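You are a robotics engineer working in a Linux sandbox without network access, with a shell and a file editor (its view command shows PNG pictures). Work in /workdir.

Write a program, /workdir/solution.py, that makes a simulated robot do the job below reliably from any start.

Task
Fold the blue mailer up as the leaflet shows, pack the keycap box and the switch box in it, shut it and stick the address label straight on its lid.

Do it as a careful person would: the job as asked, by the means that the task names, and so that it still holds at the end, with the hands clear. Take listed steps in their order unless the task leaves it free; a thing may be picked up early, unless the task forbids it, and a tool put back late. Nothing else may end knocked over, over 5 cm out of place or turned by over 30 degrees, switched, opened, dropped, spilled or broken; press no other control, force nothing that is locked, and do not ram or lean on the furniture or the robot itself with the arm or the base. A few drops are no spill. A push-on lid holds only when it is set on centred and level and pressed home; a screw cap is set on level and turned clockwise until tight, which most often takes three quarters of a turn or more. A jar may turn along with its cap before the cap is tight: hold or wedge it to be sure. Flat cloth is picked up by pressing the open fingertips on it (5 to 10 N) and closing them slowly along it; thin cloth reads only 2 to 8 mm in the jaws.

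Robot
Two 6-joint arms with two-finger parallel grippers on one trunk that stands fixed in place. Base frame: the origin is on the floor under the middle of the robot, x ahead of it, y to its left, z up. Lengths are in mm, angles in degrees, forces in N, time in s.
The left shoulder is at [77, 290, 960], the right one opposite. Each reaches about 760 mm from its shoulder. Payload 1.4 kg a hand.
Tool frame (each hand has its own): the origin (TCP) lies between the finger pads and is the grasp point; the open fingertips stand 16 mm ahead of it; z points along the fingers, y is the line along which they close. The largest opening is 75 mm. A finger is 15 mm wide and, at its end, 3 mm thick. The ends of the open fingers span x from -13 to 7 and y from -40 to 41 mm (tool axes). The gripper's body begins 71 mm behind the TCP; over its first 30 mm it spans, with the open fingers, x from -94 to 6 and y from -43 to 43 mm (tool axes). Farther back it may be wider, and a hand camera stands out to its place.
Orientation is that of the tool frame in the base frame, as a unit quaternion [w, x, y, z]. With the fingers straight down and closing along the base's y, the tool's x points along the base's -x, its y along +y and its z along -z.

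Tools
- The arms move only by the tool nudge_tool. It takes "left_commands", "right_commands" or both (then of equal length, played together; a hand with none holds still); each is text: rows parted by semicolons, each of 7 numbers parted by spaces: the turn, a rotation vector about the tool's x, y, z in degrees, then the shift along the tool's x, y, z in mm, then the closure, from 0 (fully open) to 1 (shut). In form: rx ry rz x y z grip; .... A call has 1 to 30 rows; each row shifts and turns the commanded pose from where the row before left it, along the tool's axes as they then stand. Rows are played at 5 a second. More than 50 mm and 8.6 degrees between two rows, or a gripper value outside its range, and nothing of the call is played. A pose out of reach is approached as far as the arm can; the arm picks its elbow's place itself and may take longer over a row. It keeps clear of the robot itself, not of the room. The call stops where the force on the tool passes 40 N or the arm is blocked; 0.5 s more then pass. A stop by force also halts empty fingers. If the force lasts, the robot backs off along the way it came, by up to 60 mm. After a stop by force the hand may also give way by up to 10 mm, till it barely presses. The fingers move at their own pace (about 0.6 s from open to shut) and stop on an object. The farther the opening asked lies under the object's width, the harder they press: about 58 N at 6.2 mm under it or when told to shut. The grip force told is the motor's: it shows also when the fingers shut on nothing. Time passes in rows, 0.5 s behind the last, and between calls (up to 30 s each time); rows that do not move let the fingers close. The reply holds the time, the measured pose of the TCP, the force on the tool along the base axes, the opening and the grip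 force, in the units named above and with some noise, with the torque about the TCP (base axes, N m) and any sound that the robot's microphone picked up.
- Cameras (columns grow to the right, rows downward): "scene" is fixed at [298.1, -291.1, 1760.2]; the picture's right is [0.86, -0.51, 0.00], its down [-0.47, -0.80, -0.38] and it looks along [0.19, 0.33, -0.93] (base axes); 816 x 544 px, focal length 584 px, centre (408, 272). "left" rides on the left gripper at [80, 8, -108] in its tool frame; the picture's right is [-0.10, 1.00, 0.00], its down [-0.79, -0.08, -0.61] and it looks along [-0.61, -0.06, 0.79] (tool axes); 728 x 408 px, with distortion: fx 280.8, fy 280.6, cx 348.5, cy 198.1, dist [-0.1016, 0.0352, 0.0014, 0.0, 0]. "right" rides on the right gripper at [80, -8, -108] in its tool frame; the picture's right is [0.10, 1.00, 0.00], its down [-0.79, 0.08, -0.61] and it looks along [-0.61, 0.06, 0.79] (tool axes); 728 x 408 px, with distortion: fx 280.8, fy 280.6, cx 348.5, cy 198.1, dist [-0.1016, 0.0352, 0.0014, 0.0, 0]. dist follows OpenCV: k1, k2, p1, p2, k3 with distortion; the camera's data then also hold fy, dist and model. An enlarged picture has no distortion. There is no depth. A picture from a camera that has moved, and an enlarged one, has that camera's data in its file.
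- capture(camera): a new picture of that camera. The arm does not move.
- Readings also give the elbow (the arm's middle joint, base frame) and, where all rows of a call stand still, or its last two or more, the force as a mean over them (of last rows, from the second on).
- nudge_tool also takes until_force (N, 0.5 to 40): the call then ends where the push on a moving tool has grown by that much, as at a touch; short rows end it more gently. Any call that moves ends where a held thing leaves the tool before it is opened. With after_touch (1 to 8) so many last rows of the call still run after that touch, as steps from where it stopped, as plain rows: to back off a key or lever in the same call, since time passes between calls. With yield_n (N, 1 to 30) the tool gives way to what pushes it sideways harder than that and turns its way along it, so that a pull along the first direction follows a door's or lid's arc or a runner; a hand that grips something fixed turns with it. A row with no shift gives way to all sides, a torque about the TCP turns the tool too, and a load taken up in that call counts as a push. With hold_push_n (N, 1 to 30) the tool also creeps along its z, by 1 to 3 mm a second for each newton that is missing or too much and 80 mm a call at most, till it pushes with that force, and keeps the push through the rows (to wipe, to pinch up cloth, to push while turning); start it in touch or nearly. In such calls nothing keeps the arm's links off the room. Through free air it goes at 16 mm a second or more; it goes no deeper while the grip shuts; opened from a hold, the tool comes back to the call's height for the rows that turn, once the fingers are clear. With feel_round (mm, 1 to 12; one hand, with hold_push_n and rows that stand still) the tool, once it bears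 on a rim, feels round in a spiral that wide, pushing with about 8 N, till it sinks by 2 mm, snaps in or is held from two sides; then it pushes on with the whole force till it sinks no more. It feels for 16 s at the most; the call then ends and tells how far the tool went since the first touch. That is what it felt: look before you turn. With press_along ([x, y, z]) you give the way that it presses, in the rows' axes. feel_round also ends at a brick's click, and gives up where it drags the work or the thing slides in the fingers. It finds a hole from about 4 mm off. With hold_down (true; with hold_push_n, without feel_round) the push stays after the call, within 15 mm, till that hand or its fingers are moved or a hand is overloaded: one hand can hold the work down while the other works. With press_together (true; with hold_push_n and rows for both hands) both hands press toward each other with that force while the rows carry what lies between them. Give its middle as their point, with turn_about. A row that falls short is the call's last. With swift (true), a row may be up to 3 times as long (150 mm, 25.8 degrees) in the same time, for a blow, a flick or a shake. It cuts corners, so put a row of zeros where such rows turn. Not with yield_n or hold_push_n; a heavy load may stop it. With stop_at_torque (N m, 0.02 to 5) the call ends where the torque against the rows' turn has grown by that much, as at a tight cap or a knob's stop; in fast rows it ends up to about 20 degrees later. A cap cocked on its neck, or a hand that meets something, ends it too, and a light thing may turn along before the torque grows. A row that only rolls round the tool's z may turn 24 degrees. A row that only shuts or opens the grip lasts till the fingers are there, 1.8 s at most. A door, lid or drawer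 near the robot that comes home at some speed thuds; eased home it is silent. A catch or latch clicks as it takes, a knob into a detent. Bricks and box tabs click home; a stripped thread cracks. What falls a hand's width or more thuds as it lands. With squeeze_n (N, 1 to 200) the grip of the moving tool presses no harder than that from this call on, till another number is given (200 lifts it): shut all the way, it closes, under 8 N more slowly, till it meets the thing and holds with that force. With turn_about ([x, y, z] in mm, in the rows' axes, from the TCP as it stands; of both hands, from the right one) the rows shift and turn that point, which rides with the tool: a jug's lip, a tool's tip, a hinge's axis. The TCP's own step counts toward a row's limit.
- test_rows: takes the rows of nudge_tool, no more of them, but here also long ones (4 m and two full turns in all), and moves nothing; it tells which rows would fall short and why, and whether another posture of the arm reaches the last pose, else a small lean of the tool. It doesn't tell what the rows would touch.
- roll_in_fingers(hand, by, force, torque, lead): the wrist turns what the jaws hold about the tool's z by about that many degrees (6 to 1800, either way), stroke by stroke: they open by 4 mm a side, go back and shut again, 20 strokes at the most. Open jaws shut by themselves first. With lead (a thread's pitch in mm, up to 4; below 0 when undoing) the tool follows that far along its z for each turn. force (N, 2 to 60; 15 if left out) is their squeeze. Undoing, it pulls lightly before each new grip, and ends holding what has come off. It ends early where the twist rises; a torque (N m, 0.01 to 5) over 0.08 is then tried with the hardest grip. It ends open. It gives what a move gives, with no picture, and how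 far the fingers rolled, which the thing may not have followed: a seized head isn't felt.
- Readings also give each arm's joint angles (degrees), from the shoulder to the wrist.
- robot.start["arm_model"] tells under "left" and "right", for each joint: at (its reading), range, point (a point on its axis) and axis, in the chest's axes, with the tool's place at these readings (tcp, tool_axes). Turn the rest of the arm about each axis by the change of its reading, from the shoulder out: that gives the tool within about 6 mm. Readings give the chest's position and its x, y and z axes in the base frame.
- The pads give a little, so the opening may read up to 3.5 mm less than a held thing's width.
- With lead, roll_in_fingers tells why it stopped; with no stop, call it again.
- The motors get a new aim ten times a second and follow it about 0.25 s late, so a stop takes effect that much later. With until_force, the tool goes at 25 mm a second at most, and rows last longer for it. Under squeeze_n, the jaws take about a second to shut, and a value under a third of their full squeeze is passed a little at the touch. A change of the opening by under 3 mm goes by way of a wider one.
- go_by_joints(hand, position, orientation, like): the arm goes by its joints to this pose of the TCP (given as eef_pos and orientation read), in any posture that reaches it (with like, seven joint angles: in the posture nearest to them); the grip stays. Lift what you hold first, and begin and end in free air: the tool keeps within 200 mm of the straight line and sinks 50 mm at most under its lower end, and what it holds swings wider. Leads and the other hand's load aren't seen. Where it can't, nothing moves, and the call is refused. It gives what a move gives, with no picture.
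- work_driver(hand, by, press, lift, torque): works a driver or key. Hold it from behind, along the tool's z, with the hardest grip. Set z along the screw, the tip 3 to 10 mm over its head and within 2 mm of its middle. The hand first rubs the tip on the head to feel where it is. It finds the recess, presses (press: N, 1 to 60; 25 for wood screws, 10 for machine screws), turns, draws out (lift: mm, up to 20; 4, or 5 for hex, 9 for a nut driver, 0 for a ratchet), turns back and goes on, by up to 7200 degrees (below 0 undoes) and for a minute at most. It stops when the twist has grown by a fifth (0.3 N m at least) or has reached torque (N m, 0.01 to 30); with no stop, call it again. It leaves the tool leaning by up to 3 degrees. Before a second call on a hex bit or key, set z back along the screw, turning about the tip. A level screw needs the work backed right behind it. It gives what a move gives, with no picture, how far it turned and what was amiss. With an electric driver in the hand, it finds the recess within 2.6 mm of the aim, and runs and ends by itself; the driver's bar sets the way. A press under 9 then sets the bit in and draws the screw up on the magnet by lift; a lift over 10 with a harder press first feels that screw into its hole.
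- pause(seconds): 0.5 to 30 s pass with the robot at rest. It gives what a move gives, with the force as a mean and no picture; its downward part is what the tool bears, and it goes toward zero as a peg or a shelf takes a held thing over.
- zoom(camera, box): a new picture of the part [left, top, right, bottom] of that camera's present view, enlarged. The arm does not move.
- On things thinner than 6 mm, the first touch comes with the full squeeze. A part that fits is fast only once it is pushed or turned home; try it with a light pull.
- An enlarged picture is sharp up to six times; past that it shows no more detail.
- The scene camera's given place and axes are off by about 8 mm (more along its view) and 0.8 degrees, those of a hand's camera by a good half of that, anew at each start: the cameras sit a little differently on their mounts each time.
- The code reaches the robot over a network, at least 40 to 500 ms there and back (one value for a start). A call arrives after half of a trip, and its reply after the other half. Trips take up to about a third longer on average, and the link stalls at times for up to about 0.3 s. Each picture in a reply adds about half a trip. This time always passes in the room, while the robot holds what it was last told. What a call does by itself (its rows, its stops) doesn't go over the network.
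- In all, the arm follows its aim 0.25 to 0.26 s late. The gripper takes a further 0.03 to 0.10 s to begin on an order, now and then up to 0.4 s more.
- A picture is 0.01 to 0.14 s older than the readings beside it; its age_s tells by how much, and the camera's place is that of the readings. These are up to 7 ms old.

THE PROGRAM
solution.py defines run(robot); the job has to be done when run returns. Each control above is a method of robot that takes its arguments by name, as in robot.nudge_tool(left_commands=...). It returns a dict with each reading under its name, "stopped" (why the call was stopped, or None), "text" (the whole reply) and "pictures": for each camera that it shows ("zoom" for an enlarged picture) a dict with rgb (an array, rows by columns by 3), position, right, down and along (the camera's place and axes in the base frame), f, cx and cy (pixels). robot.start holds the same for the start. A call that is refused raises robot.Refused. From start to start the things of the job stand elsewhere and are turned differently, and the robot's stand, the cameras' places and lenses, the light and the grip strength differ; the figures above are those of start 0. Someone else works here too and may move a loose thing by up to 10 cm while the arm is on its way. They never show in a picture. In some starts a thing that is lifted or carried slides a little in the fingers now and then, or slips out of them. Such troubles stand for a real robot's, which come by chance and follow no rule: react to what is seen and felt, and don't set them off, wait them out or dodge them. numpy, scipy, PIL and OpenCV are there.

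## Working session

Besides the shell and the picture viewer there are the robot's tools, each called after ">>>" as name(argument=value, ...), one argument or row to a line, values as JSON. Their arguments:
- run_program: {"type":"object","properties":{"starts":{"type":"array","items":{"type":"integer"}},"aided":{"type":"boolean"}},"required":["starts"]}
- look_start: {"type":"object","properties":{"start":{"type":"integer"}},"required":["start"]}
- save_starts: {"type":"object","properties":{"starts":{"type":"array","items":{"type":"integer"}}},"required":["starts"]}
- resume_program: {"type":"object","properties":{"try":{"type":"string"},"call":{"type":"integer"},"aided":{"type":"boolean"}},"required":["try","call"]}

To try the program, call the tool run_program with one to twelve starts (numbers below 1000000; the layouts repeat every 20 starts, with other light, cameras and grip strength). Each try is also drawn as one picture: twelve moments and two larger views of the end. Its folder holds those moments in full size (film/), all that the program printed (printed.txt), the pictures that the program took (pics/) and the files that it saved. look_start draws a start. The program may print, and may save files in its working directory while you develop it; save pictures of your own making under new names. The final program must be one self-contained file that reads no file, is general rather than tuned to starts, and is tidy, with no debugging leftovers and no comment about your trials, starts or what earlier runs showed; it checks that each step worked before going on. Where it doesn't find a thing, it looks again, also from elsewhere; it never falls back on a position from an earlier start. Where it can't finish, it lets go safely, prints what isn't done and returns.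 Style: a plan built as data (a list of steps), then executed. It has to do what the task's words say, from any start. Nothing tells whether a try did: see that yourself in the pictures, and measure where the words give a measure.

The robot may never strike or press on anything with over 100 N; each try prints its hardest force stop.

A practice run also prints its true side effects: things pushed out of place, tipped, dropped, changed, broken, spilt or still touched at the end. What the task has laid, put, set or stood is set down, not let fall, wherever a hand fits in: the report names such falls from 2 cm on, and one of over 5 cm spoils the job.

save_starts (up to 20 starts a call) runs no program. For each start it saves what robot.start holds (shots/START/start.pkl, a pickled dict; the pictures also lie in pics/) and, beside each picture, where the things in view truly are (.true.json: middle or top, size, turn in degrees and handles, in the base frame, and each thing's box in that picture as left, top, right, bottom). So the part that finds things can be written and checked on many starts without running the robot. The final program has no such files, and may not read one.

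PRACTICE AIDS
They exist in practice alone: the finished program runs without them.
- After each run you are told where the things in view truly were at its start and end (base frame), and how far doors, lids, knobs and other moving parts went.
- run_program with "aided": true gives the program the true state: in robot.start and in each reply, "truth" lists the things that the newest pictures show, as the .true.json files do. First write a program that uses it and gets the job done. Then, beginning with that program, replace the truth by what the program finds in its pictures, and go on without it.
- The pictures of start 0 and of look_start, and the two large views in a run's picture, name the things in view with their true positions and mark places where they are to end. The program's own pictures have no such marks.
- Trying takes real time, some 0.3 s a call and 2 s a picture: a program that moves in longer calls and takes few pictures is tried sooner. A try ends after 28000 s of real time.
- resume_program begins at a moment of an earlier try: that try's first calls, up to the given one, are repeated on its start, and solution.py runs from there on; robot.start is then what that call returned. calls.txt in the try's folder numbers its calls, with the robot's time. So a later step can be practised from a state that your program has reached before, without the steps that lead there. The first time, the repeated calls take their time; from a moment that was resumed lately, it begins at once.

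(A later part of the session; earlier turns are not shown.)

```bash
cd /workdir; cat src/motion.py src/strokes.py src/job.py
```

```text
# ---------------------------------------------------------------- moving the arms

STIFFNESS = np.radians([80, 80, 80, 10, 10, 10])    # N m per degree of lag
JAWS = 75.0
TIP = np.array([0.5, 0, 16.0])


class Trouble(Exception):
    """A step didn't come out as it should."""


class Aim:
    """A true tool pose, the opening of the jaws and the force that the fingertips are to put on the world."""

    def __init__(self, T, opening=0.0, force=(0, 0, 0)):
        self.T, self.opening, self.force = T, opening, np.asarray(force, float)

    def toward(self, other, s):
        return Aim(blend(self.T, other.T, s), (1 - s) * self.opening + s * other.opening,
                   (1 - s) * self.force + s * other.force)

    def but(self, shift=(0, 0, 0), opening=None, force=(0, 0, 0)):
        return Aim(pose(p=shift) @ self.T, self.opening if opening is None else opening, force)


class Arm:
    """One arm's last reading, last aim and the pose that its motors were last told."""

    load = NO_LOAD

    def __init__(self, side, reply):
        self.side = side
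        self.read(reply)
        self.aim = Aim(read_pose(reply, side), self.opening)
        self.halt(reply)

    def halt(self, reply):
        """After a stop, the motors are told to stay where the arm is."""
        self.told, self.aim = read_pose(reply, self.side), self.aim.but()
        self.wanted, self.sense, self.trim = self.q, np.zeros(6), np.zeros(6)

    def read(self, reply):
        self.q = inverse(self.side, read_pose(reply, self.side))[0]
        self.opening = reply[self.side + "_grip_width"]

    def row(self, aim, q):
        """The next row, led ahead of the joint readings q by what friction and the aim's force will take."""
        T, at, along = forward(self.side, q)
        self.sense = np.clip(self.sense + (q - self.wanted) / 0.12, -1, 1)
        friction = np.array([0.25, 0.2, 0.5, 0.5, 0.53, 0.47]) + (0, 0.06, 0, 0, 0, 0) * np.abs(gravity_torque(self.side, q))
        torque = np.cross(along, apply(T, TIP) - at) @ aim.force / 1000
        lead = q + self.sense * friction + self.trim + torque / STIFFNESS
        told = forward(self.side, np.clip(lead, JOINT_RANGE[:, 0] + (3, 3, 22, 3, 3, 3), JOINT_RANGE[:, 1] - 3))[0]
        step = inv(self.told) @ told
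        self.told, self.aim, self.wanted = told, aim, q
        return [*rotvec(step[:3, :3]), *step[:3, 3], np.clip(1 - aim.opening / JAWS, 0, 1)]


class Body:
    """Both arms, moved along true poses."""

    def __init__(self, robot):
        self.robot, self.belief = robot, Belief()
        self.arms = {side: Arm(side, robot.start) for side in SIGN}
        self.lenses = {name: View(picture) for name, picture in robot.start["pictures"].items()}
        self.mounts = {side: inv(self.arms[side].told) @ self.lenses[side].told for side in SIGN}
        self.heard = ""

    def tool(self, side):
        return self.belief.tool(side, self.arms[side].q)

    def take(self, reply):
        for arm in self.arms.values():
            arm.read(reply)
        self.heard += " ".join(line for line in reply["text"].splitlines() if "sound" in line or "click" in line)
        self.reply = reply

    def reset(self, side, T):
        """Go to a pose as it is read, which also makes the motors' aim known."""
        arm = self.arms[side]
        x, y, z, w = Rotation.from_matrix(T[:3, :3]).as_quat()
        self.take(self.robot.go_by_joints(hand=side, position=T[:3, 3].tolist(), orientation=[w, x, y, z]))
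        arm.told, arm.wanted, arm.sense = T, inverse(side, T)[0], np.zeros(6)
        arm.aim = Aim(self.belief.tool(side, arm.wanted), arm.aim.opening)

    def steps(self, side, aims, speed, by_joints):
        """The aims and joint readings, one for each row, along a way."""
        arm, out = self.arms[side], []
        last = Aim(self.belief.tool(side, arm.wanted), arm.aim.opening, arm.aim.force)
        last_q = arm.wanted
        for aim in aims:
            q = self.belief.joints(side, aim.T)
            D = inv(last.T) @ aim.T
            effort = max(np.linalg.norm(D[:3, 3]), 4 * np.linalg.norm(rotvec(D[:3, :3])), 4 * np.abs(q - last_q).max())
            count = int(max(effort / (0.2 * speed), np.linalg.norm(aim.force - last.force) / 5,
                            abs(aim.opening - last.opening) / min(25, 0.4 * speed))) + 1
            for s in np.arange(1, count + 1) / count:
                between = last.toward(aim, s)
                out.append((between, last_q + s * (q - last_q) if by_joints else self.belief.joints(side, between.T)))
            last, last_q = aim, q
        return out

    def play(self, steps, **options):
        """Send the rows. Card that folds between the jaws can end a call as if it had slipped; the rest is then sent anew."""
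        first, count = 0, max(map(len, steps.values()))
        while first < count:
            rows = {side: np.array([self.arms[side].row(*way[min(i, len(way) - 1)]) for i in range(first, min(count, first + 30))])
                    for side, way in steps.items()}
            every = np.concatenate(list(rows.values()))
            swift = np.linalg.norm(every[:, :3], axis=1).max() > 8.5 or np.linalg.norm(every[:, 3:6], axis=1).max() > 49
            commands = {side + "_commands": "; ".join(" ".join(f"{v:.4f}" for v in row) for row in table)
                        for side, table in rows.items()}
            reply = self.robot.nudge_tool(swift=bool(swift), **commands, **options)
            self.take(reply)
            why = reply["stopped"] or ("out of reach" if "short by" in reply["text"] else "")
            if why:
                for side in steps:
                    self.arms[side].halt(reply)
                if "left the tool" not in why:
                    raise Trouble(f"the arm was stopped ({why})")
            row = re.search(r"row (\d+)", why)
            first += int(row.group(1)) if row else 30

    def move(self, ways, speed=150.0, by_joints=False, **options):
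        """Take each named hand through its list of aims, both at once."""
        self.play({side: self.steps(side, aims, speed, by_joints) for side, aims in ways.items()}, **options)

    def balls(self, side, aim=None):
        aim = aim or self.arms[side].aim
        return arm_balls(side, inverse(side, aim.T)[0], aim.opening, self.arms[side].load)

    def travel(self, side, aim, blocks, speed=300.0):
        """Take a hand to an aim through free air, round the blocks and the other arm."""
        now = self.arms[side].aim
        if inverse(side, aim.T)[1] < -2 or clearance(self.balls(side, aim), [TABLE] + TRUNK, self.balls(OTHER[side])) < 0:
            raise Trouble(f"the {side} hand can't get there")
        way = route(side, inverse(side, now.T)[0], inverse(side, aim.T)[0], {now.opening, aim.opening},
                    self.arms[side].load, [TABLE] + TRUNK + blocks, self.balls(OTHER[side]))
        if way is None:
            raise Trouble(f"there is no clear way for the {side} hand")
        stops = [Aim(forward(side, q)[0], aim.opening) for q in way[:-1] for _ in range(2)]
        self.move({side: stops + [aim]}, speed, by_joints=True)

    def settle(self, side, within=1.0):
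        """Take out what friction has left between a free hand and its aim."""
        arm = self.arms[side]
        q = self.belief.joints(side, arm.aim.T)
        for _ in range(3):
            if np.linalg.norm(apply(self.tool(side), TIP) - apply(arm.aim.T, TIP)) < within:
                break
            short = np.sign(q - arm.q) == np.sign(arm.sense)
            arm.trim = np.clip(np.where(short, arm.trim + (q - arm.q), 0), -1, 1)
            arm.wanted = arm.q
            self.play({side: [(arm.aim, q)]})
        arm.trim = np.zeros(6)

    def picture(self, name, points=None):
        """A new picture; with points, enlarged to just hold them."""
        if points is None:
            return View(self.robot.capture(camera=name)["pictures"][name])
        lens = self.lenses[name]
        camera = self.belief.camera(name, lens)() if name == "scene" else self.tool(name) @ self.mounts[name]
        pixels = lens.project(apply(inv(camera), points))
        half = lens.size / 2 * np.clip((np.ptp(pixels, axis=0) / lens.size).max(), 1 / 6, 1)
        middle = np.clip((pixels.min(0) + pixels.max(0)) / 2, half, lens.size - half)
        box = [int(round(v)) for v in (*(middle - half), *(middle + half))]
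        return View(self.robot.zoom(camera=name, box=box)["pictures"]["zoom"])

    def camera(self, name, view):
        return self.belief.camera(name, view, None if name == "scene" else self.arms[name].q)()

    def look(self, name, parts=tuple(PANELS), margin=25):
        """Update the belief from a picture of the mailer; gives the fit's score."""
        if name != "scene":
            return self.belief.see_mailer(name, self.picture(name), self.arms[name].q, parts)
        poses = panel_poses(self.belief.angles())
        points = np.concatenate([apply(self.belief.mailer() @ poses[part], EDGES[part][0][::8]) for part in PANELS])
        points = np.concatenate([points + shift for shift in np.r_[np.eye(3), -np.eye(3)] * margin])
        return self.belief.see_mailer(name, self.picture(name, points), None, parts)

    def see_fingertips(self, side):
        """Learn how the hand's camera sits from where it sees the open fingertips, with the blank behind them."""
        arm, mount = self.arms[side], self.mounts[side]
        frame = [(x, y, z) for x, z in ((20, 25), (-5, -15)) for y in (-58, 58)]
        view = self.picture(side, apply(self.tool(side), frame))
        tips = np.array([(5.6, s * (arm.opening / 2 + 1.0), 15.7) for s in (-1, 1)])
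        guesses, behind = (view.project(apply(inv(mount), tips - (0, 0, back))) for back in (0, 20))
        found = [find_fingertip(view, guess, unit(guess - root)) for guess, root in zip(guesses, behind)]
        if any(tip is None for tip in found):
            return False
        self.belief.observe(lambda x: (view.project(apply(inv(mount @ twist(self.belief.get(side + " mount", x))), tips))
                                       - found).ravel(), 0.15 * view.focal[0] / 150)
        return True


def facing(z, x):
    """The tool's axes with the fingers along z and the camera as near toward x as can be."""
    z = unit(z)
    x = unit(np.asarray(x, float) - z * (z @ x))
    return np.c_[x, np.cross(z, x), z]


def tip_at(point, R, tip=TIP):
    return pose(R, np.asarray(point, float) - R @ tip)


def parked(side):
    return pose(facing((0, 0, -1), (-1, -0.6 * SIGN[side], 0)), (250, 430 * SIGN[side], 1010))


# ---------------------------------------------------------------- strokes, in the mailer's frame
# They are written for the mailer's right half; hand() mirrors them for the left one.

def sin(degrees):
    return np.sin(np.radians(degrees))


def cos(degrees):
    return np.cos(np.radians(degrees))


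def hand(side, point, stance, opening=0.0, finger=0, force=(0, 0, 0)):
    """The aim that puts a fingertip on a point.

    stance: where the camera points (0 to the front, 90 outward), the tilt toward finger +1, the lean toward the camera.
    """
    azimuth, tilt, lean = stance
    mirror = np.array([-SIGN[side], 1, 1])
    camera, across, up = np.array([[sin(azimuth), -cos(azimuth), 0], [cos(azimuth), sin(azimuth), 0], [0, 0, 1]])
    tilted, closing = up * cos(tilt) + across * sin(tilt), across * cos(tilt) - up * sin(tilt)
    R = facing(-(tilted * cos(lean) + camera * sin(lean)) * mirror, (camera * cos(lean) - tilted * sin(lean)) * mirror)
    return Aim(tip_at((point - closing * finger * opening / 2) * mirror, R), opening, force * mirror)


def on(panel, u, v, angles, off=0.0):
    """Where a point of the flat blank comes to lie; off is its distance from the panel's middle, toward the outer face."""
    return apply(panel_poses(angles)[panel], (u, v, -off))


# ---------------------------------------------------------------- working at the mailer

class Bench(Body):
    """The robot at its table: moves that are given in the mailer's frame and keep clear of what stands there."""

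    def __init__(self, robot):
        super().__init__(robot)
        self.things = {}

    def placed(self, aim, frame=None):
        frame = self.belief.frame() if frame is None else frame
        return Aim(frame @ aim.T, aim.opening, frame[:3, :3] @ aim.force)

    def blocks(self):
        return list(self.things.values()) + panel_blocks(self.belief.mailer(), self.belief.angles())

    def margin(self, side, aims, partner=None, frame=None):
        """How much room (mm or degrees) a stroke has to the arm's limits, the things and the other hand's aim."""
        other = partner and self.balls(OTHER[side], self.placed(partner, frame))
        aims = [self.placed(aim, frame) for aim in aims]
        gaps = clearance(np.array([self.balls(side, aim) for aim in aims]), TRUNK + list(self.things.values()), other)
        return min(gaps.min(), min(inverse(side, aim.T)[1] for aim in aims) - 4)

    def reach(self, side, aim):
        self.travel(side, self.placed(aim), self.blocks())

    def stroke(self, side, aims, speed=80.0):
        self.move({side: [self.placed(aim) for aim in aims]}, speed)

    def hold(self, side, aim, force=14.0, above=25.0):
        """Press on the card; aim puts the fingertips on its upper face."""
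        self.reach(side, aim.but((0, 0, above)))
        self.stroke(side, [aim.but((0, 0, 8)), aim.but((0, 0, 1.5)), aim.but((0, 0, 1.5), force=(0, 0, -force))])

    def release(self, side, above=25.0):
        aim = self.arms[side].aim
        self.move({side: [aim.but(), aim.but((0, 0, above))]})

    def park(self, side):
        self.travel(side, Aim(parked(side), self.arms[side].aim.opening), self.blocks())

    def wait(self, seconds):
        self.take(self.robot.pause(seconds=seconds))
```

```bash
cd /workdir; cat tmp/dev.py tmp/p1.py tmp/p2.py
```

```text
# ---- development helpers
import pickle,time,os,sys
np.set_printoptions(suppress=True,linewidth=200,precision=1)
_out=open('log.txt','w')
def say(*a): print(*a,file=_out,flush=True)
SHORT={'front wall':'front','back wall':'back','lid':'lid','tuck flap':'tuck'}
for _s in SIGN:
    for _a,_b in [('front ear','front ear'),('back ear','back ear'),('lid wing','wing'),('outer wall','outer'),('wall top','top'),('inner wall','inner')]: SHORT[f'{_s} {_a}']=f'{_s} {_b}'
def abbr(n): return ''.join(w[0] for w in n.split()).upper() if ' ' in n else n
class Spy:
    def __init__(self,robot,n=0):
        self.r=robot;self.n=n;self.start=robot.start;self.Refused=robot.Refused;self.truth={};self.t=0;self.fresh={}
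        for t in robot.start.get('truth',[]): self.truth[t['name']]=t
    def __getattr__(self,k):
        f=getattr(self.r,k)
        def g(**kw):
            self.n+=1
            r=f(**kw);self.t=r.get('t',self.t)
            if r.get('pictures'):
                self.fresh={t['name']:t for t in r.get('truth',[])};self.truth.update(self.fresh)
            odd=[l for l in r['text'].splitlines() if k in('nudge_tool','go_by_joints','pause') and not l.startswith(('t:','left_','right_','chest','left joints allow','right joints allow','stops so far'))]
            if odd: say('   !',self.n,k,odd)
            return r
        return g
    def angles(self):
        A={SHORT[n[12:]]:t['now'] for n,t in self.fresh.items() if n[12:] in SHORT};m=self.fresh.get('blue mailer')
        for n,t in self.fresh.items():
            if n.endswith(' ear') and m and n.split()[3] not in A:
                s,w=n.split()[2:4];v=rot((0,0,-m['yaw']))@t['axis']*SIGN[s]*(1 if w=='back' else -1);A[w]=np.degrees(np.arctan2(v[2],v[1]*(1 if w=='back' else -1)))
        return A
def peek(b,label='',w=230):
    M=b.belief.frame()
    b.picture('scene',apply(M,[(-w,-w*.55,0),(w,-w*.55,0),(-w,w*.75,0),(w,w*.75,0)]))
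    m=b.robot.fresh.get('blue mailer',{})
    say('peek',b.robot.n,'t',b.robot.t,label,m.get('centre'),m.get('yaw'),m.get('tilt'),' '.join(f'{abbr(k)}={v:.0f}' for k,v in sorted(b.robot.angles().items()) if abs(v)>.6))
def where(b,side,label=''):
    M=inv(b.belief.frame());a=b.arms[side]
    say('  ',side,label,'aim',apply(M@a.aim.T,TIP),'is',apply(M@b.tool(side),TIP),'lag',inverse(side,a.told)[0]-a.q,'F',M[:3,:3]@b.reply[side+'_wrist_force'],'w',a.opening)
def save(b,name):
    r=b.robot;b.robot=None;pickle.dump((r.n,b.__dict__ if False else dump(b)),open(f'ck_{name}.pkl','wb'));b.robot=r;say('CHECKPOINT',name,'call',r.n,'t',r.t)
def dump(o):
    if type(o).__name__ in CLS(): return ('@',type(o).__name__,{k:dump(v) for k,v in o.__dict__.items()})
    if isinstance(o,dict): return {k:dump(v) for k,v in o.items()}
    if isinstance(o,list): return [dump(v) for v in o]
    return o
def CLS(): return {k:v for k,v in globals().items() if isinstance(v,type) and k in('Body','Bench','Block','Job','Arm','Aim','Belief','View')}
def undump(o):
    if isinstance(o,tuple) and len(o)==3 and isinstance(o[0],str) and o[0]=='@':
        c=CLS()[o[1]];x=c.__new__(c);x.__dict__.update({k:undump(v) for k,v in o[2].items()});return x
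    if isinstance(o,dict): return {k:undump(v) for k,v in o.items()}
    if isinstance(o,list): return [undump(v) for v in o]
    return o
def load(robot,run,name):
    n,d=pickle.load(open(f'/workdir/runs/{run}/ck_{name}.pkl','rb'));b=undump(d);b.robot=Spy(robot,n);return b
sd=lambda a:np.sin(np.radians(a));cd=lambda a:np.cos(np.radians(a))
def go(b,speed=150,by_joints=False,**ways):
    M=b.belief.frame()
    b.move({s:[Aim(M@a.T,a.opening,M[:3,:3]@a.force) for a in w] for s,w in ways.items()},speed,by_joints)
def press(side,x,y,st,F=15,w=0): return [hand(side,(x,y,z),st,w,0,(0,0,f)) for z,f in((10,0),(3,0),(3,-F))]
L,R='left','right'
def low(b,side):
    T=inv(b.belief.frame())@b.tool(side);w=b.arms[side].opening
    P=apply(T,[(x,s*w/2,16) for x in(-5,6) for s in(-1,1)]);return P[P[:,2].argmin()]
def calibrate(robot):
    b=Bench(Spy(robot));B=b.belief
    for s in SIGN: b.reset(s,parked(s))
    v=b.picture('scene');m,sc=find_blank(v,v.told)
    B.expect('mailer',m,(8,8,3));b.look('scene')
    M=B.mailer()
    for s in SIGN:
        foot=CHAIN[s][0][0]
        for k,(h,lean,side,roll) in enumerate([(50,25,0,0),(110,10,0,-70),(100,15,0,70),(70,45,0,0),(80,15,30,20),(80,15,-30,-20)]):
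            p=apply(M,(0,10,h));out=unit((p-foot)*(1,1,0));ac=np.cross((0,0,1),out)
            z=unit(np.tan(np.radians(lean))*out+np.tan(np.radians(side))*ac-(0,0,1))
            Rr=facing(z,-out)@rot((0,0,roll))
            if k==0:
                ray=Rr@unit((-75,0,124));p=apply(M,(0,20,0))-ray*h/-ray[2]
            b.move({s:[Aim(tip_at(p,Rr),75)]},350,True)
            if k==0: b.see_fingertips(s)
            b.look(s)
        b.move({s:[Aim(parked(s),0)]},350,True)
    save(b,'cal');return b
def lift(b,side,h=25,speed=150):
    a=b.arms[side].aim;b.move({side:[a.but(),a.but((0,0,h))]},speed)
def wait(b,s): b.take(b.robot.pause(seconds=s))

def true_things(b):
    for n in('keycap box','switch box','label feeder','address label'):
        t=b.robot.truth.get(n)
        if t: b.things[n]=Block(pose(rot((0,0,t['yaw'])),t['centre']),t['size'])
def sync(b,label='',w=200):
    peek(b,label,w)
    for k,v in b.robot.angles().items(): b.belief.expect(k,v,1)
def upgrade(b):
    o=b.belief;n=Belief();ix=np.concatenate([n.index[k] for k in o.index]);n.x[ix]=o.x;n.P[np.ix_(ix,ix)]=o.P;b.belief=n;b.__class__=Bench;b.things={}
    import json
    for t in json.load(open('/workdir/shots/10/pics/000_scene.true.json'))['things']: b.robot.truth.setdefault(t['name'],t)
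    true_things(b);return b
def hpeek(b,side,label='',w=60):
    b.picture(side,apply(b.tool(side),[(x,y,z) for x,z in((25,30),(-15,-15)) for y in(-w,w)]))
    m=b.robot.fresh.get('blue mailer',{})
    say('hpeek',b.robot.n,'t',b.robot.t,label,'w',b.arms[side].opening,m.get('centre'),m.get('yaw'),m.get('tilt'),' '.join(f'{abbr(k)}={v:.0f}' for k,v in sorted(b.robot.angles().items()) if abs(v)>.6))
def rows(b,side,aims,**k): b.play({side:[(a,b.belief.joints(side,a.T)) for a in map(b.placed,aims)]},**k)
def cmp(b,label=''):
    m=b.robot.fresh.get('blue mailer',{});A=b.robot.angles();B=b.belief
    say('cmp',b.robot.n,'t',b.robot.t,label,B.get('mailer'),m.get('centre'),m.get('yaw'),m.get('tilt'),' '.join(f'{abbr(k)}={v:.0f}/{A.get(k,np.nan):.0f}' for k,v in B.angles().items() if abs(v)>1.5 or abs(A.get(k,0))>1.5))
def watch(b,side,p,w=70):
    b.picture(side,np.array(p)+np.r_[np.eye(3),-np.eye(3)]*w);say('watch',b.robot.n,'w',b.arms[R].opening,b.robot.fresh.get('address label'))
def eye(b,side,target,direction,dist=200,up=(0,0,1)):
    z=unit(direction);y=-unit(np.array(up,float)-z*(z@up));C=pose(np.c_[np.cross(y,z),y,z],np.array(target)-z*dist)
    return Aim(C@pose(rot((-8,0,0)))@inv(b.mounts[side]),75)

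def nips(b,side,crease,x,az,tmax,hold=7):
    B=b.belief;hy=PANELS[crease][1][1];d,r={'front':(1,56.6),'tuck':(-1,50)}[crease];f=d*round(sin(az))
    def N(a,t,w,g,F=13,z=0):
        aim=hand(side,(x,hy+d*a,1.5+z),(az,f*d*d*t*(1),0),w,f,(0,0,-F));aim.opening=g;return aim
    for k in range(6):
        al=B.get(crease)[0];c=r*cos(al);a=min(75-c-5.5-3*(al>8),15);t0=-3 if al<4 else -1
        if k==0: b.reach(side,N(a,t0,75,75,0,30));b.look(side);cmp(b,'pre')
        b.stroke(side,[N(a,t0,75,75,0,20),N(a,t0,75,75,0,6),N(a,t0,75,75,0,1),N(a,t0,75,75)],100)
        rows(b,side,[N(a-3,t0,c+a-3,0)]*3,squeeze_n=8);w0=b.arms[side].opening
        if al<30 and w0<c-8: say('missed',w0);w=w0;guess=al
        else:
            rows(b,side,[N((a-3)*max(0,1-1.5*s)+1,tmax*s,(c+(a-3)*max(0,1-1.5*s))*(1-s*.5*(al>33)),0,min(13,17-11*s)) for s in np.arange(1,7)/6]);w=b.arms[side].opening
            rows(b,side,[N(1,tmax,w,0,5)]*3);w2=b.arms[side].opening;hpeek(b,side,(k,w0,w,w2));w=w2
            if w<8 and al>25:
                wait(b,hold);hpeek(b,side);b.stroke(side,[N(1,0,w,0,3)],150);b.stroke(side,[N(14,0,40,40,0,6),N(14,0,40,40,0,65)],150)
                B.expect(crease,.6*(90+tmax),8);B.loosen('mailer',(6,6,3));b.look(side);cmp(b,'done');return
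            guess=.5*(tmax+np.degrees(np.arccos(min(1,w/r)))) if w>8 else al+5
            b.stroke(side,[N(8,tmax-10,75,75,0,8)],200)
        b.stroke(side,[N(a,0,75,75,0,30)],200)
        B.expect(crease,guess,8);B.loosen('mailer',(6,6,3));b.look(side);cmp(b,k)
def drag(b,side,to):
    B=b.belief;b.hold(side,hand(side,(10,5,1.5),(90,0,0),70),12,62)
    a=b.arms[side].aim;D=pose(rot((0,0,to[2])),(*to[:2],741.45))@inv(B.frame());T=D@a.T;F=unit((T-a.T)[:3,3])*6.5-(0,0,12)
    b.move({side:[Aim(a.T,a.opening,F),Aim(T,a.opening,F),Aim(T,a.opening,(0,0,-10))]},80);b.release(side,40)
    B.expect('mailer',to,(10,10,4));b.look('scene');cmp(b,'dragged')

def ear_way(which,wall,top=143):
    s={'back':1,'front':-1}[which];out=[];angs=[]
    for a in (-22,0,25,50,75,100,125,top):
        A={which:wall,'right '+which+' ear':a};k=max(a,0)/top
        st=(0,42+14*k,15+10*k) if s>0 else (0,35+15*k,15-5*k)
        out.append((on('right '+which+' ear',110,s*72,A,4),st));angs.append(min(140,max(a,0)))
    return out,angs
def lid_grip(side,back,lid,w=0,x=56,lean=57,F=(0,0,0)):
    return hand(side,on('lid',x,160,{'back':back,'lid':lid}),(90,90-back-lid,lean),w,0,F)
def flap(side,al,be,tilt,w=None,y=-8,lean=38,u=179):
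    A={'right outer':al,'right top':min(.7*be,90),'right inner':be-min(.7*be,90)};p=on('right inner',u,y,A,2.5)
    if w is None: w=(82.5-p[0])/cos(tilt)
    return hand(side,p,(0,tilt,min(lean,15+al/4)),w,-1),{k.replace('right',side):v for k,v in A.items()}
ROLL=[(20,0,52,0),(40,0,52,0),(60,0,48,0),(78,0,42,0),(90,0,40,10),(90,25,36,30),(90,50,32,42),(90,75,28),(90,100,24),(90,125,18),(90,150,10),(90,170,3)]
def rolled(side,a,deg,up=0):
    s=-SIGN[side];return Aim(pose(p=(0,0,up))@hinge((s*80.25,0,0),(0,s,0),deg)@a.T,a.opening)
def tipped(x,z,deg=10,up=3): return apply(hinge((-80.25,0,0),(0,-1,0),deg),(x,-5,z))+(0,0,up)
def grip_lid(b,o):
    bk=b.belief.get('back')[0];a=lid_grip(o,bk,0,40);s=-SIGN[o]
    b.reach(o,a.but((s*75,5,30)));b.stroke(o,[a],100);b.settle(o)
    rows(b,o,[a.but(opening=w) for w in(26,12,0,0,0)],squeeze_n=50);hpeek(b,o,'grip')
def ear(b,side,which,hold=5):
    B=b.belief;w,an=ear_way(which,B.get(which)[0]);A=[hand(side,p,st) for p,st in w];out=-SIGN[side]
    b.reach(side,A[0].but((out*35,0,30)));b.stroke(side,A,100);wait(b,hold);hpeek(b,side,which)
    b.stroke(side,[A[6],A[5],A[4],A[3],A[3].but((out*30,0,40))],150);B.expect(f'{side} {which} ear',80,5);hpeek(b,side,'off')
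def front_push(b,side,x=25):
    A=[hand(side,on('front',x,-94,{'front':a},4),(90,-24,25),force=np.array([0,sin(a),cos(a)])*(2*(a>80)+2.5*(a>140))) for a in(55,75,95,115,135,155)]
    b.reach(side,A[0].but((0,0,45)));b.stroke(side,A,100);wait(b,6);hpeek(b,side,'front')
    rows(b,side,[A[1]]);b.stroke(side,[A[0].but((0,0,45))],150);b.belief.expect('front',84,2);hpeek(b,side);assert b.robot.angles()['front']>81
def carry(b,o,to,aim):
    B=b.belief;B.x[B.index['mailer']]=to;b.stroke(o,[aim.but(),aim])
def side_up(b,side):
    o=OTHER[side];U=lambda x,z,t=52:hand(side,tipped(x,z),(0,t,20))
    b.reach(side,U(222,-8));b.stroke(o,[rolled(o,lid_grip(o,80,0),10,3)])
    b.stroke(side,[U(215,-27),U(178,-24),U(178,-10)]);hpeek(b,side,'under',100)
    b.stroke(o,[lid_grip(o,80,0)])
    b.stroke(side,[flap(side,*r)[0] for r in ROLL[1:4]]);hpeek(b,side,'up',100)
    b.stroke(o,[lid_grip(o,89,11,F=(0,0,-.5))])
def side_over(b,side):
    b.stroke(side,[flap(side,*r)[0] for r in ROLL[4:9]],60);hpeek(b,side,'100',90)
    b.stroke(side,[flap(side,*r)[0] for r in ROLL[9:]],60);hpeek(b,side,'170',90)
    a=hand(side,(77,-8,22),(0,0,38),12)
    for q in(20,50): rows(b,side,[a.but(opening=0)]*4,squeeze_n=q);hpeek(b,side,('squeezed',q))
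    b.stroke(side,[a.but(opening=30),a.but((0,-15,60),30)]);b.stroke(OTHER[side],[lid_grip(OTHER[side],85,0)]);hpeek(b,side,'let go',130);say(b.heard)
    save(b,'s'+side[0])

def back_push(b,side):
    P=lambda a,l,f:lid_grip(side,a,l,F=np.array([0,-sin(a),cos(a)])*f)
    b.stroke(side,[P(95,3,1.6),P(115,0,1.6),P(135,-3,2),P(155,-9,3)],100);wait(b,6);hpeek(b,side,'back');where(b,side)
    b.stroke(side,[P(135,-3,1),P(110,0,1),P(88,0,0)],350);b.belief.expect('back',88,2)
    a=P(88,0,0).but(opening=40);b.stroke(side,[a,a.but((-SIGN[side]*75,0,30),40)],150);hpeek(b,side,'free')

def wall_grip(side,wall,w=0,F=(0,0,0)): return hand(side,on('front',42,-80.5,{'front':wall}),(90,wall-90,30),w,0,F)
def pinch_way(side,wall):
    return [hand(side,on('front',x,-74,{'front':wall},-d),(90,wall-90,40),w,1) for x,d,w in((108,-18,46),(108,2,46),(102,20,46),(88,31,46),(72,32,46),(58,26,46),(52,17,46))]
def ear_pinch(b,side):
    B=b.belief;A=pinch_way(side,B.get('front')[0]);s=-SIGN[side]
    b.reach(side,A[0].but((s*25,0,40)));b.stroke(side,A[:3],60);hpeek(b,side,'half');where(b,side);b.stroke(side,A[3:],60);hpeek(b,side,'round');where(b,side)
    a=hand(side,on('front',52,-74,{'front':B.get('front')[0]},-2),(90,B.get('front')[0]-90,40),0)
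    rows(b,side,[A[-1].toward(a,k) for k in(.2,.4,.6,.8,1,1,1)],squeeze_n=10);hpeek(b,side,'pinched')
    a=a.toward(A[-1],.6);b.stroke(side,[a,a.but((s*35,0,55))],150);B.expect(side+' front ear',92,5);hpeek(b,side,'off',100)

def ears_grip(side,z=10,w=0,F=0): return hand(side,(76,17,z),(0,0,45),w,0,(0,0,-F))
def grip_ears(b,side):
    a=ears_grip(side,20,34).but((SIGN[side]*3,0,0))
    b.reach(side,a.but((0,-20,60)));b.stroke(side,[a.but((0,0,25)),a],100);b.settle(side);hpeek(b,side,'around',90)
    rows(b,side,[ears_grip(side,20,w) for w in(22,10,0,0,0,0)],squeeze_n=6);peek(b,'light',150)
    b.stroke(side,[ears_grip(side,11,0,4),ears_grip(side,10,0,9)],40);wait(b,1);peek(b,'down',150);where(b,side)
    rows(b,side,[ears_grip(side,10,0,9)]*4,squeeze_n=50);hpeek(b,side,'hard',90)

def ear_aims(side,which,wall,top=155):
    s={'back':1,'front':-1}[which];out=[];angs=[];name=f'right {which} ear'
    for a in (-25,0,25,50,75,100,125,top):
        A={which:wall+(a>0)*(s>0)*3*max(cos(a),-.3),name:a};k=max(a,0)/top
        st=(0,48+10*k,30+5*k) if s>0 else (0,48+4*k,20-8*k)
        p=on(name,109,s*65,A,4);n=on(name,109,s*65,A,3)-p
        out.append(hand(side,p,st,force=n*(a>0)*1.0));angs.append({which:A[which],name.replace('right',side):max(a,0)})
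    return out,angs
def ear(b,side,which,hold=4):
    B=b.belief;A,an=ear_aims(side,which,B.get(which)[0]);out=-SIGN[side]
    b.reach(side,A[0].but((out*35,0,30)));b.stroke(side,A,80);wait(b,hold);hpeek(b,side,which);where(b,side)
    b.stroke(side,[a.but() for a in A[6:2:-1]]+[A[3].but((out*30,0,40))],150);B.expect(f'{side} {which} ear',90,5);hpeek(b,side,'off')

def grip_wall(b,o):
    a=wall_grip(o,b.belief.get('front')[0],34);s=-SIGN[o]
    b.reach(o,a.but((s*25,-6,50)));b.stroke(o,[a],100);b.settle(o)
    rows(b,o,[a.but(opening=w) for w in(22,10,0,0,0)],squeeze_n=50);hpeek(b,o,'grip')

def side_over(b,side):
    b.stroke(side,[flap(side,*r)[0] for r in ROLL[4:]],60)
    a=hand(side,(76,0,11),(0,0,35),24);b.stroke(side,[a.but((SIGN[side]*4,0,0))],60);hpeek(b,side,'low',90);where(b,side)
    for q in(20,50,200):
        rows(b,side,[a.but(opening=0)]*6,squeeze_n=q);hpeek(b,side,('squeezed',q))
        if b.heard: break
        rows(b,side,[a.but(opening=b.arms[side].opening+5)]*2)
    say(b.heard);b.heard='';save(b,'s'+side[0])

def side_grip(side,z=9,w=0,F=0): return hand(side,(76.5,16,z),(0,0,47),w,0,(0,0,-F))
def side_over(b,side):
    b.stroke(side,[flap(side,*r)[0] for r in ROLL[4:]]+[side_grip(side,21,22).but((SIGN[side]*4,0,0))],60);hpeek(b,side,'low',90);where(b,side)
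    rows(b,side,[side_grip(side,21)]*6,squeeze_n=60);peek(b,'squeezed',150);say(b.arms[side].opening)
    rows(b,side,[side_grip(side,21)]*2,squeeze_n=7)
    for z,F in((15,3),(10,8),(9,13)):
        b.stroke(side,[side_grip(side,z,0,F)],40);hpeek(b,side,(z,F));where(b,side)
    say(b.heard);b.heard='';save(b,'s'+side[0])

def side_up2(b,side,g):
    o=OTHER[side];U=lambda x,z,t=52:hand(side,tipped(x,z),(0,t,20))
    b.reach(side,U(222,-8));b.stroke(o,[g.but(),rolled(o,g,10,3)])
    b.stroke(side,[U(215,-27),U(178,-24),U(178,-10)]);hpeek(b,side,'under',100)
    b.stroke(o,[g.but(),g])
    b.stroke(side,[flap(side,*r)[0] for r in ROLL[1:4]]);hpeek(b,side,'up',100)

def frame_at(site): return pose(rot((0,0,site[2])),(site[0],site[1],TABLE_Z+CARD/2))
def best_site(b,work,enough=18):
    now=b.belief.get('mailer');P=panel_poses(b.belief.angles())
    card=np.concatenate([apply(P[n],EDGES[n][0][::8]) for n in PANELS]);things=list(b.things.values())
    def gaps(site):
        F=frame_at(site);yield min(k.distance(apply(F,card)).min() for k in things)
        for side,aims,partner in work:
            for a in aims: yield b.margin(side,[a],partner,F)
    sites=[now]+[np.array(s,float) for s in np.mgrid[290:481:15,-120:211:15,-120:-59:7.5].reshape(3,-1).T]
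    cost=lambda s:np.linalg.norm((s-now)*(1,1,3))/25
    best=(-99,now)
    for s in sorted(sites,key=cost):
        m=enough-cost(s)
        if m<best[0]: break
        for g in gaps(s):
            m=min(m,g-cost(s))
            if m<best[0]: break
        else: best=(m,s)
    say('site',best[1],round(best[0]+cost(best[1])));return best[1]
def side_work(side): return [hand(side,tipped(x,z),(0,52,20)) for x,z in((222,-8),(215,-27))]+[flap(side,*r)[0] for r in ROLL[1::3]]+[side_grip(side)]
```

```bash
cd /workdir; cat tmp/p3.py tmp/p4.py; for f in e25 e30 e31 e32; do echo "#### $f"; cat tmp/$f.py; done; echo; cat tmp/dry0.py tmp/lib.py tmp/t.py
```

```text
def leave_side(b,side):
    b.stroke(side,[side_grip(side,12),side_grip(side,14,30),side_grip(side,80,30).but((0,-25,0))],120)
def pack(b,side,name,lean):
    t=b.robot.truth[name];F=frame_at((*t['centre'][:2],t['yaw']));w=t['size'][0];del b.things[name]
    a=max((hand(R,(0,2,6),(az,0,lean),70) for az in(0,180)),key=lambda a:b.margin(side,[a],None,F));a=b.placed(a,F)
    b.travel(side,a.but((0,0,45)),b.blocks());b.move({side:[a]},100);b.settle(side);hpeek(b,side,'at',80)
    b.play({side:[(a.but(opening=0),b.belief.joints(side,a.T))]*6},squeeze_n=14);b.arms[side].load=Block(inv(a.T)@F@pose(p=(0,0,7)),t['size']).balls();b.move({side:[a.but((0,0,70),0)]});hpeek(b,side,'up',80)
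    p=hand(side,(26,1,8),(0,0,33));b.reach(side,p.but((0,-8,85)));b.stroke(side,[p.but((0,-2,50)),p.but((0,0,4)),p.but(force=(0,0,-4))],80);hpeek(b,side,'down',80);where(b,side)
    b.stroke(side,[p.but(),p.but(opening=w+9),p.but((0,-5,75),w+9)],150);b.arms[side].load=NO_LOAD;hpeek(b,side,'out',120);say(b.robot.fresh.get(name))

UP={'back':90}
def wing_aims(side,lean=62):
    way=((102,-14),(102,2),(97,19),(85,30),(70,32),(56,27),(48,18))
    return [hand(side,on('lid',x,158,UP,-d),(90,0,lean),48,-1) for x,d in way]
def wing_grip(side,w=0,lean=62,F=(0,0,0)): return hand(side,on('lid',46,158,UP,2),(90,0,lean),w,1,F)
def fold_wing(b,side):
    A=wing_aims(side);s=-SIGN[side]
    b.reach(side,A[0].but((s*35,0,10)));b.stroke(side,A[:3],70);hpeek(b,side,'half');b.stroke(side,A[3:],70);hpeek(b,side,'round')
    a=wing_grip(side,8).but(opening=0)
    rows(b,side,[A[-1].toward(a,k) for k in(.2,.4,.6,.8,1,1,1)],squeeze_n=20);hpeek(b,side,'pinched');b.belief.expect(side+' wing',95,5)
def leave_wing(b,side):
    a=wing_grip(side,36).but((0,5,0));b.stroke(side,[a,a.but((-SIGN[side]*50,0,15))],120);hpeek(b,side,'left wing',100)
def corner(side,lid,tuck,r=37,x=15,lean=25):
    A={'back':90,'lid':lid,'tuck':tuck};p,q=on('tuck',x,204.7+r,A,1.5),on('lid',x,204.7-r,A,1.5)
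    return hand(side,q,(90,90-lid-tuck/2,lean),np.linalg.norm(p-q),1),A
def tuck_aims(side,x=15,lean=25):
    an=[{'back':90,'tuck':a} for a in(-22,15,45,75,100,113)]
    return [hand(side,on('tuck',x,204.7+37,A,2.5),(90,10+A['tuck']/5,lean),56,-1) for A in an],[{**A,'tuck':max(0,A['tuck'])} for A in an]
def on_lid(side,lid,tilt,w,F=0,x=15,lean=25): return hand(side,on('lid',x,204.7-37,{'back':90,'lid':lid},1.5),(90,tilt,lean),w,1,(0,0,-F))
def wing_grip(side,w=0,lean=62,F=(0,0,0),lid=0): return hand(side,on('lid',46,158,{'back':90,'lid':lid},2),(90,-lid,lean),w,1,F)
def tuck_aims(side,x=15,lean=25,lid=20):
    an=[{'back':90,'lid':lid,'tuck':a} for a in(-22,15,45,75,100,113)]
    return [hand(side,on('tuck',x,204.7+37,A,2.5),(90,10-lid+A['tuck']/5,lean),56,-1) for A in an],[{**A,'tuck':max(0,A['tuck'])} for A in an]
#### e25

def run(robot):
    b=load(robot,'047_start10','p');B=b.belief
    G=lambda y,z,t,w=0,F=(0,0,0):hand(L,(20,y,z),(90,-t,5),w,0,F)
    A=lambda th,t,P=0:G(50.5+154.2*cos(th)-8*sin(t),154.2*sin(th)+8*cos(t),t,0,(0,P*cos(th)-sin(th),P*sin(th)+cos(th)))
    b.stroke(L,[A(th,18) for th in(10,25,45)]+[A(th,18,.5) for th in(60,75,92)],100)
    b.stroke(L,[A(th,th-88,1) for th in(105,120)]+[A(130,36,1.2),A(140,41,1.5),A(150,43,1.5)],100);wait(b,10);hpeek(b,R);where(b,L);say(b.robot.fresh.get('blue mailer right back ear'))
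    b.stroke(L,[A(th,t).but() for th,t in((120,42),(100,32),(88,25))],150);a=A(88,25).but(opening=30);b.stroke(L,[a,a.but((0,-25,55))],150)
    hpeek(b,R);assert b.robot.angles().get('back',80)>77;b.release(R,60);b.park(R);b.park(L)
    for k,v in dict(back=80,front=75,tuck=25,lid=0).items(): B.expect(k,v,3)
    B.loosen('mailer',(8,8,3));b.look('scene');cmp(b);save(b,'b')
    side,o=L,R
    grip_wall(b,o);b.stroke(o,[wall_grip(o,88)]);carry(b,o,(395,85,-90),wall_grip(o,88,F=(0,0,-4)));B.expect('front',88,1)
    ear(b,side,'back');ear(b,side,'front');save(b,'e')
    side_up(b,L);save(b,'u');side_over(b,L)
#### e30

def run(robot):
    b=load(robot,'069_start10','p');B=b.belief
    B.loosen('mailer',(8,8,3));b.look('scene');cmp(b)
    b.robot.truth['keycap box']=dict(centre=[533,189,748],yaw=-105,size=[46,86,17]);b.things['keycap box']=None
    pack(b,L,'keycap box',35);b.park(L);B.loosen('mailer',(8,8,3));b.look('scene');cmp(b);save(b,'k')
    grip_lid(b,L);carry(b,L,(378,122,-90),lid_grip(L,90,0));fold_wing(b,R)
    a=lid_grip(L,90,0,40);b.stroke(L,[a,a.but((-75,0,30),40)],150);fold_wing(b,L);wait(b,3);leave_wing(b,L);peek(b,'',130);save(b,'w')
    b.stroke(R,[wing_grip(R,8,lid=20).but(opening=0)]);B.expect('lid',20,2)
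    A=tuck_aims(L)[0];b.reach(L,A[0].but((0,0,40)));b.stroke(L,A,80);peek(b,'round',130)
    b.stroke(L,[corner(L,20,113)[0]],60);peek(b,'pinch',130);leave_wing(b,R);peek(b,'',130);save(b,'c')
    for l in(35,50,60,70): b.stroke(L,[corner(L,l,120)[0]],60);peek(b,l,130)
    b.stroke(L,[on_lid(L,l,t,w) for l,t,w in((71,-20,45),(74,0,55))],60);peek(b,'open',130)
    b.stroke(L,[on_lid(L,90,10,70),on_lid(L,92,10,70,6)],60);wait(b,5);peek(b,'home',130);say(b.heard)
    b.release(L,60);wait(b,3);b.park(L);peek(b,'free',130);save(b,'s')
#### e31

def run(robot):
    b=load(robot,'071_start10','s');B=b.belief;b.things.pop('address label')
    for k,v in dict(lid=91,tuck=88).items(): B.expect(k,v,1)
    B.loosen('mailer',(8,8,3));b.look('scene');cmp(b)
    t=b.robot.truth['address label'];F=pose(rot((0,0,t['yaw'])),t['centre'])
    G=lambda y,z,w,t=58:b.placed(hand(R,(0,y,z),(90,-t,10),w,-1),F)
    b.park(R);b.travel(L,b.placed(hand(L,(130,15,10),(98,0,30),75),F),b.blocks())
    b.travel(R,G(-62,-14,40),b.blocks());b.move({R:[G(-25,-14,40)]},60);b.settle(R);watch(b,L,t['centre']);hpeek(b,R)
    b.move({R:[G(-25,2,26)]},40);watch(b,L,t['centre'])
    b.play({R:[(a,B.joints(R,a.T)) for a in[G(-25,z,w) for z,w in((5,20),(8,14),(11,9),(14,4),(16,0),(17,0),(17,0))]]},squeeze_n=20);watch(b,L,t['centre']);save(b,'g')
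    for y,z in((-20,35),(-25,70)): b.move({R:[G(y,z,0)]},40);watch(b,L,np.add(t['centre'],(0,0,25)),80);where(b,R)
    b.park(L);b.reach(R,hand(R,(0,-20,125),(90,-52,10)));b.reach(L,hand(L,(170,20,50),(90,0,25),75));watch(b,L,(380,120,830),80);peek(b,'',130);hpeek(b,R,'',90);save(b,'h')
#### e32

def run(robot):
    b=load(robot,'074_start10','h');B=b.belief
    def see(l): peek(b,l,90);say(b.robot.fresh.get('address label'))
    H=lambda y,z,w=0:hand(R,(9,y,z),(90,-52,10),w,-1)
    b.stroke(R,[H(-11,122),H(-11,113)],40);b.settle(R);see('touch')
    b.stroke(R,[H(-21,99),H(-27,86),H(-29,75)],40);see('laid');watch(b,L,(380,120,805),60)
    P=lambda y,w:hand(L,(0,y,57.5),(90,0,35),w)
    b.hold(L,hand(L,(5,14,57.5),(110,0,40),22),5,30);see('pinned')
    b.stroke(R,[H(-29,75,10)],40);b.stroke(R,[H(-38,70,10)],30);hpeek(b,R);b.stroke(R,[H(-60,75,10),H(-70,110,10)],30);hpeek(b,R);b.park(R);see('off');b.release(L,30)
    for y in(27,1,-25):
        a=hand(L,(0,y,57),(0,0,10),34);b.hold(L,a,6,25);b.release(L,20);say(b.heard)
    b.park(L);see('end');b.reach(L,hand(L,(150,0,35),(90,0,25),75));watch(b,L,(380,120,800),60);save(b,'l')

import os;os.chdir('/tmp');exec(compile(open('/workdir/solution.py').read(),'/workdir/solution.py','exec'))
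import json
class Fake:
    Refused=Exception;start={'truth':json.load(open('/workdir/shots/10/pics/000_scene.true.json'))['things']}
def play(self,steps,**k):
    for s,w in steps.items():
        m=np.min([[inverse(s,forward(s,q)[0])[1]]+[clearance(arm_balls(s,q,a.opening),*z) for z in((TRUNK,),(list(self.things.values()),),([],self.balls(OTHER[s])))] for a,q in w],0)
        a=self.arms[s];a.aim,a.wanted=w[-1];a.q=a.wanted;a.opening=a.aim.opening
        if m.min()<10: print(s,a.aim.T[:3,3],'ik trunk things arm',m)
Body.play=play;Body.look=Body.picture=Body.settle=lambda *a,**k:None
Spy.fresh={}
peek=hpeek=watch=where=save=cmp=wait=lambda *a,**k:None
run(Fake());print('dry ok')
import pickle,sys,glob,os,time
for _f in open('/workdir/src/ORDER').read().split():
    exec(compile(open(f'/workdir/src/{_f}').read(),f'/workdir/src/{_f}','exec'))
np.set_printoptions(suppress=True,linewidth=200,precision=1)
def overlay(view,T,angles,name=None,k=1):
    im=cv2.resize(np.ascontiguousarray(view.rgb[...,::-1]).astype(np.uint8),None,fx=k,fy=k)
    for n,P in panel_poses(angles).items():
        p=(view.project(apply(T@P,[(x,y,0) for x,y in PANELS[n][3]]))+.5)*k-.5
        cv2.polylines(im,[np.round(p*8).astype(np.int32)],True,(0,255,255),1,cv2.LINE_AA,shift=3)
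    if name: cv2.imwrite(name,im)
    return im
exec(open('/workdir/tmp/lib.py').read());import json
ims=[]
for s in range(20):
    t0=time.time()
    st=pickle.load(open(f'/workdir/shots/{s}/start.pkl','rb'));v=View('scene',st['pictures']['scene']);C=v.told
    T={t['name']:t for t in json.load(open(f'/workdir/shots/{s}/pics/000_scene.true.json'))['things']}
    for k in SIGN:
        bl=shading_balls(k,read_joints(st,k),75);v.cover(apply(inv(C),bl[:,:3]),bl[:,3]+12)
    im,sh=plan_view(v,inv(C)@standing(WORKSPACE),40,5.);v.rgb*=(WOOD/np.median(im[sh&is_wood(im)],0)).astype(np.float32)
    M,m=find_mailer(v,C,standing(WORKSPACE),{},320,np.arange(-180,180,4));F={'blue mailer':(M,m)};known=[apply(M,EDGES[n][0]) for n in PANELS]
    for n in BOXES:
        F[n]=find_box(v,C,standing(WORKSPACE,17),n,450);known.append(apply(F[n][0],cuboid(BOXES[n][0])))
    F['address label']=find_label(v,C,standing(WORKSPACE,75),420,np.arange(-180,180,6),True);known.append(apply(F['address label'][0],cuboid(FEEDER)+(0,43,0)));known.append(apply(F['address label'][0],rectangle(*LABEL)))
    c=Clutter(v,C,known)
    print(s,*[f"{n[:3]} {m:.2f} {np.round((site_of(P)-(*T[n]['centre'][:2],T[n]['yaw'])+90)%180-90).astype(int) if n in T else ''}" for n,(P,m) in F.items()],round(time.time()-t0,1))
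    im=plan_view(v,inv(C)@standing(WORKSPACE,0),170,4.)[0][:340,:340];h=cv2.resize((c.gaps<0).sum(0).astype(np.float32),(342,342),interpolation=0)[1:341,1:341];e=cv2.resize(c.inland,(342,342))[1:341,1:341]
    im[h>0]=im[h>0]*.4+np.stack([150+0*h,h*4.5,0*h],-1)[h>0];im[abs(e)<5]=(0,255,0)
    im=np.ascontiguousarray(im[::-1][70:260,12:-12].clip(0,255).astype(np.uint8));cv2.putText(im,str(s),(3,16),0,.6,(255,255,255),2);ims.append(im)
cv2.imwrite('/workdir/tmp/b.png',np.vstack([np.hstack(ims[i:i+5]) for i in range(0,20,5)])[...,::-1])
```

```bash
cd /workdir; ls tmp runs | tr '\n' ' '; for f in e22 e23 e24 e26 e27 e28 e29; do echo "#### $f"; cat tmp/$f.py; done; nproc; free -g
```

```text
runs: 002_start7 003_start7 004_start10 004_start16 004_start7 005_start10 005_start7 006_start10 007_start10 008_start10 009_start10 010_start10 011_start10 012_start10 013_start10 014_start10 015_start10 016_start10 017_start10 018_start10 019_start0 019_start12 020_start12 021_start10 022_start10 023_start10 024_start10 025_start10 026_start10 027_start10 028_start10 029_start10 030_start10 031_start10 032_start10 033_start10 034_start10 035_start10 036_start10 037_start10 038_start10 039_start10 040_start10 041_start10 042_start10 043_start10 044_start10 045_start10 046_start10 047_start10 048_start10 049_start10 050_start10 051_start10 052_start10 053_start10 054_start10 055_start10 056_start10 057_start10 058_start10 059_start10 060_start10 061_start10 062_start10 063_start10 064_start10 065_start10 066_start10 067_start10 068_start10 069_start10 070_start10 071_start10 072_start10 073_start10 074_start10 075_start10  tmp: a.png a10.py a11.py a2.py a3.py a4.py a5.py a6.py a7.py a8.py a9.py b.png cal.pkl dev.py dry0.py e1.py e10.py e11.py e12.py e13.py e14.py e15.py e16.py e17.py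 e18.py e19.py e2.py e20.py e21.py e22.py e23.py e24.py e25.py e26.py e27.py e28.py e29.py e3.py e30.py e31.py e32.py e33.py e4.py e5.py e6.py e7.py e8.py e9.py g1.py g2.py geo.py geo2.py kin.py lib.py m0.png m1.png m2.png m3.png m4.png mont.py off.py p1.py p2.py p3.py p4.py plans.py rect.png rect.py src_old t.py #### e22

def run(robot):
    b=load(robot,'047_start10','b');B=b.belief
    for k,v in dict(back=78,front=75,tuck=25,lid=0).items(): B.expect(k,v,1)
    side,o=L,R
    grip_wall(b,o);b.stroke(o,[wall_grip(o,88)]);carry(b,o,(395,85,-90),wall_grip(o,88,F=(0,0,-4)));B.expect('front',88,1)
    ear(b,side,'back');ear(b,side,'front');peek(b,'ears',140);save(b,'e')
    U=lambda x,z:hand(side,(x,-5,z),(0,52,20))
    b.reach(side,U(222,45));b.stroke(o,[wall_grip(o,72),rolled(o,wall_grip(o,72),10,3)]);b.stroke(side,[U(215,24)]);hpeek(b,side,'rolled',100)
    b.stroke(side,[U(180,24)]);b.stroke(o,[wall_grip(o,75),wall_grip(o,90),wall_grip(o,90,F=(0,0,-6))]);hpeek(b,side,'under',100);save(b,'u')
    for part in(ROLL[:3],ROLL[3:5],ROLL[5:7],ROLL[7:9],ROLL[9:11],ROLL[11:]):
        b.stroke(side,[flap(side,*r)[0] for r in part],60);peek(b,part[-1],130)
    a=flap(side,90,180,0,12)[0];rows(b,side,[a.but(opening=0)]*4,squeeze_n=15);hpeek(b,side,'squeezed');save(b,'s')
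    b.stroke(side,[a.but(opening=30),a.but((0,-15,60),30)]);peek(b,'let go',130)
#### e23

def run(robot):
    b=load(robot,'049_start10','e');B=b.belief
    side_up(b,L);save(b,'u');side_over(b,L)
#### e24

def run(robot):
    b=load(robot,'051_start10','u');B=b.belief;side=L
    where(b,R);b.stroke(side,[flap(side,*r)[0] for r in ROLL[4:]],60);hpeek(b,side,'',90);where(b,R)
    a=hand(side,(77,-5,22),(0,0,20),12)
    for q in(8,20,50): rows(b,side,[a.but(opening=0)]*4,squeeze_n=q);hpeek(b,side,('squeezed',q))
    save(b,'s');wait(b,3)
    b.stroke(side,[a.but(opening=30),a.but((0,-15,60),30)]);hpeek(b,side,'let go',130);say(b.heard)
#### e26

def run(robot):
    b=load(robot,'054_start10','b');B=b.belief
    side,o=L,R
    grip_wall(b,o);b.stroke(o,[wall_grip(o,88)]);carry(b,o,(395,85,-90),wall_grip(o,88,F=(0,0,-4)));B.expect('front',88,1)
    ear(b,side,'front')
    side_up(b,L);save(b,'u');side_over(b,L)
#### e27

def run(robot):
    b=load(robot,'054_start10','b');B=b.belief;B.expect('back',80,1)
    side,o=L,R
    b.hold(R,hand(R,(124,-15,2.5),(0,32,25)),12,62);front_push(b,L,15);grip_lid(b,L);back_push(b,L);b.release(R,62);save(b,'f')
    b.stroke(L,[lid_grip(L,88,0).but((-95,0,30),0)])
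    grip_lid(b,o);carry(b,o,(392,108,-90),lid_grip(o,88,0))
    ear(b,side,'back');ear(b,side,'front');save(b,'e')
#### e28

def wall_grip(side,wall,w=0,F=(0,0,0)): return hand(side,on('front',42,-80.5,{'front':wall}),(90,wall-90,30),w,0,F)
def run(robot):
    b=load(robot,'054_start10','u');B=b.belief;side,o=L,R
    b.stroke(side,[flap(side,*r,y=-5,lean=20)[0] for r in ROLL[4:]],60);hpeek(b,side,'170',90)
    P=lambda y,z,l,w,F=0:hand(side,(77,y,z),(0,0,l),w,0,(0,0,-F))
    b.stroke(side,[P(-5,22,20,13),P(20,18,47,13)],60);hpeek(b,side,'lean',90);where(b,side)
    for z,F in((12,0),(9,4),(8,10),(7,16)):
        b.stroke(side,[P(20,z,47,13,F)],60);hpeek(b,side,(z,F),90);where(b,side)
    rows(b,side,[P(20,7,47,0,16)]*4,squeeze_n=10);hpeek(b,side,'sq',90);say(b.heard)
    b.stroke(side,[P(20,9,47,0),P(20,9,47,30),P(0,70,47,30)]);hpeek(b,side,'off',130);save(b,'s')
#### e29

def run(robot):
    b=load(robot,'068_start10','sr');B=b.belief
    import json
    for t in json.load(open('/workdir/shots/10/pics/000_scene.true.json'))['things']: b.robot.truth.setdefault(t['name'],t)
    for k,v in {'back':89,'lid':0,'right outer':90,'right top':80,'right inner':100,'right front ear':90}.items(): B.expect(k,v,1)
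    g=side_grip(L,11,0,5);leave_side(b,R);b.park(R);carry(b,L,(375,100,-90),g);leave_side(b,L);b.park(L);B.loosen('mailer',(8,8,3));b.look('scene');cmp(b)
    pack(b,L,'keycap box',35);b.park(L);pack(b,R,'switch box',30);b.park(R);peek(b,'',130);save(b,'p')
    t=b.robot.truth['address label'];F=pose(rot((0,0,t['yaw'])),t['centre'])
    for p,st in(((0,-60,15),(90,-55,10)),((20,-70,0),(90,-50,45))):
        b.travel(R,b.placed(hand(R,p,st,30),F),b.blocks());b.picture(R,apply(F,[(x,y,0) for x in(-45,45) for y in(-60,50)]))
2
               total        used        free      shared  buff/cache   available
Mem:               3           0           3           0           0           3
Swap:              0           0           0
```

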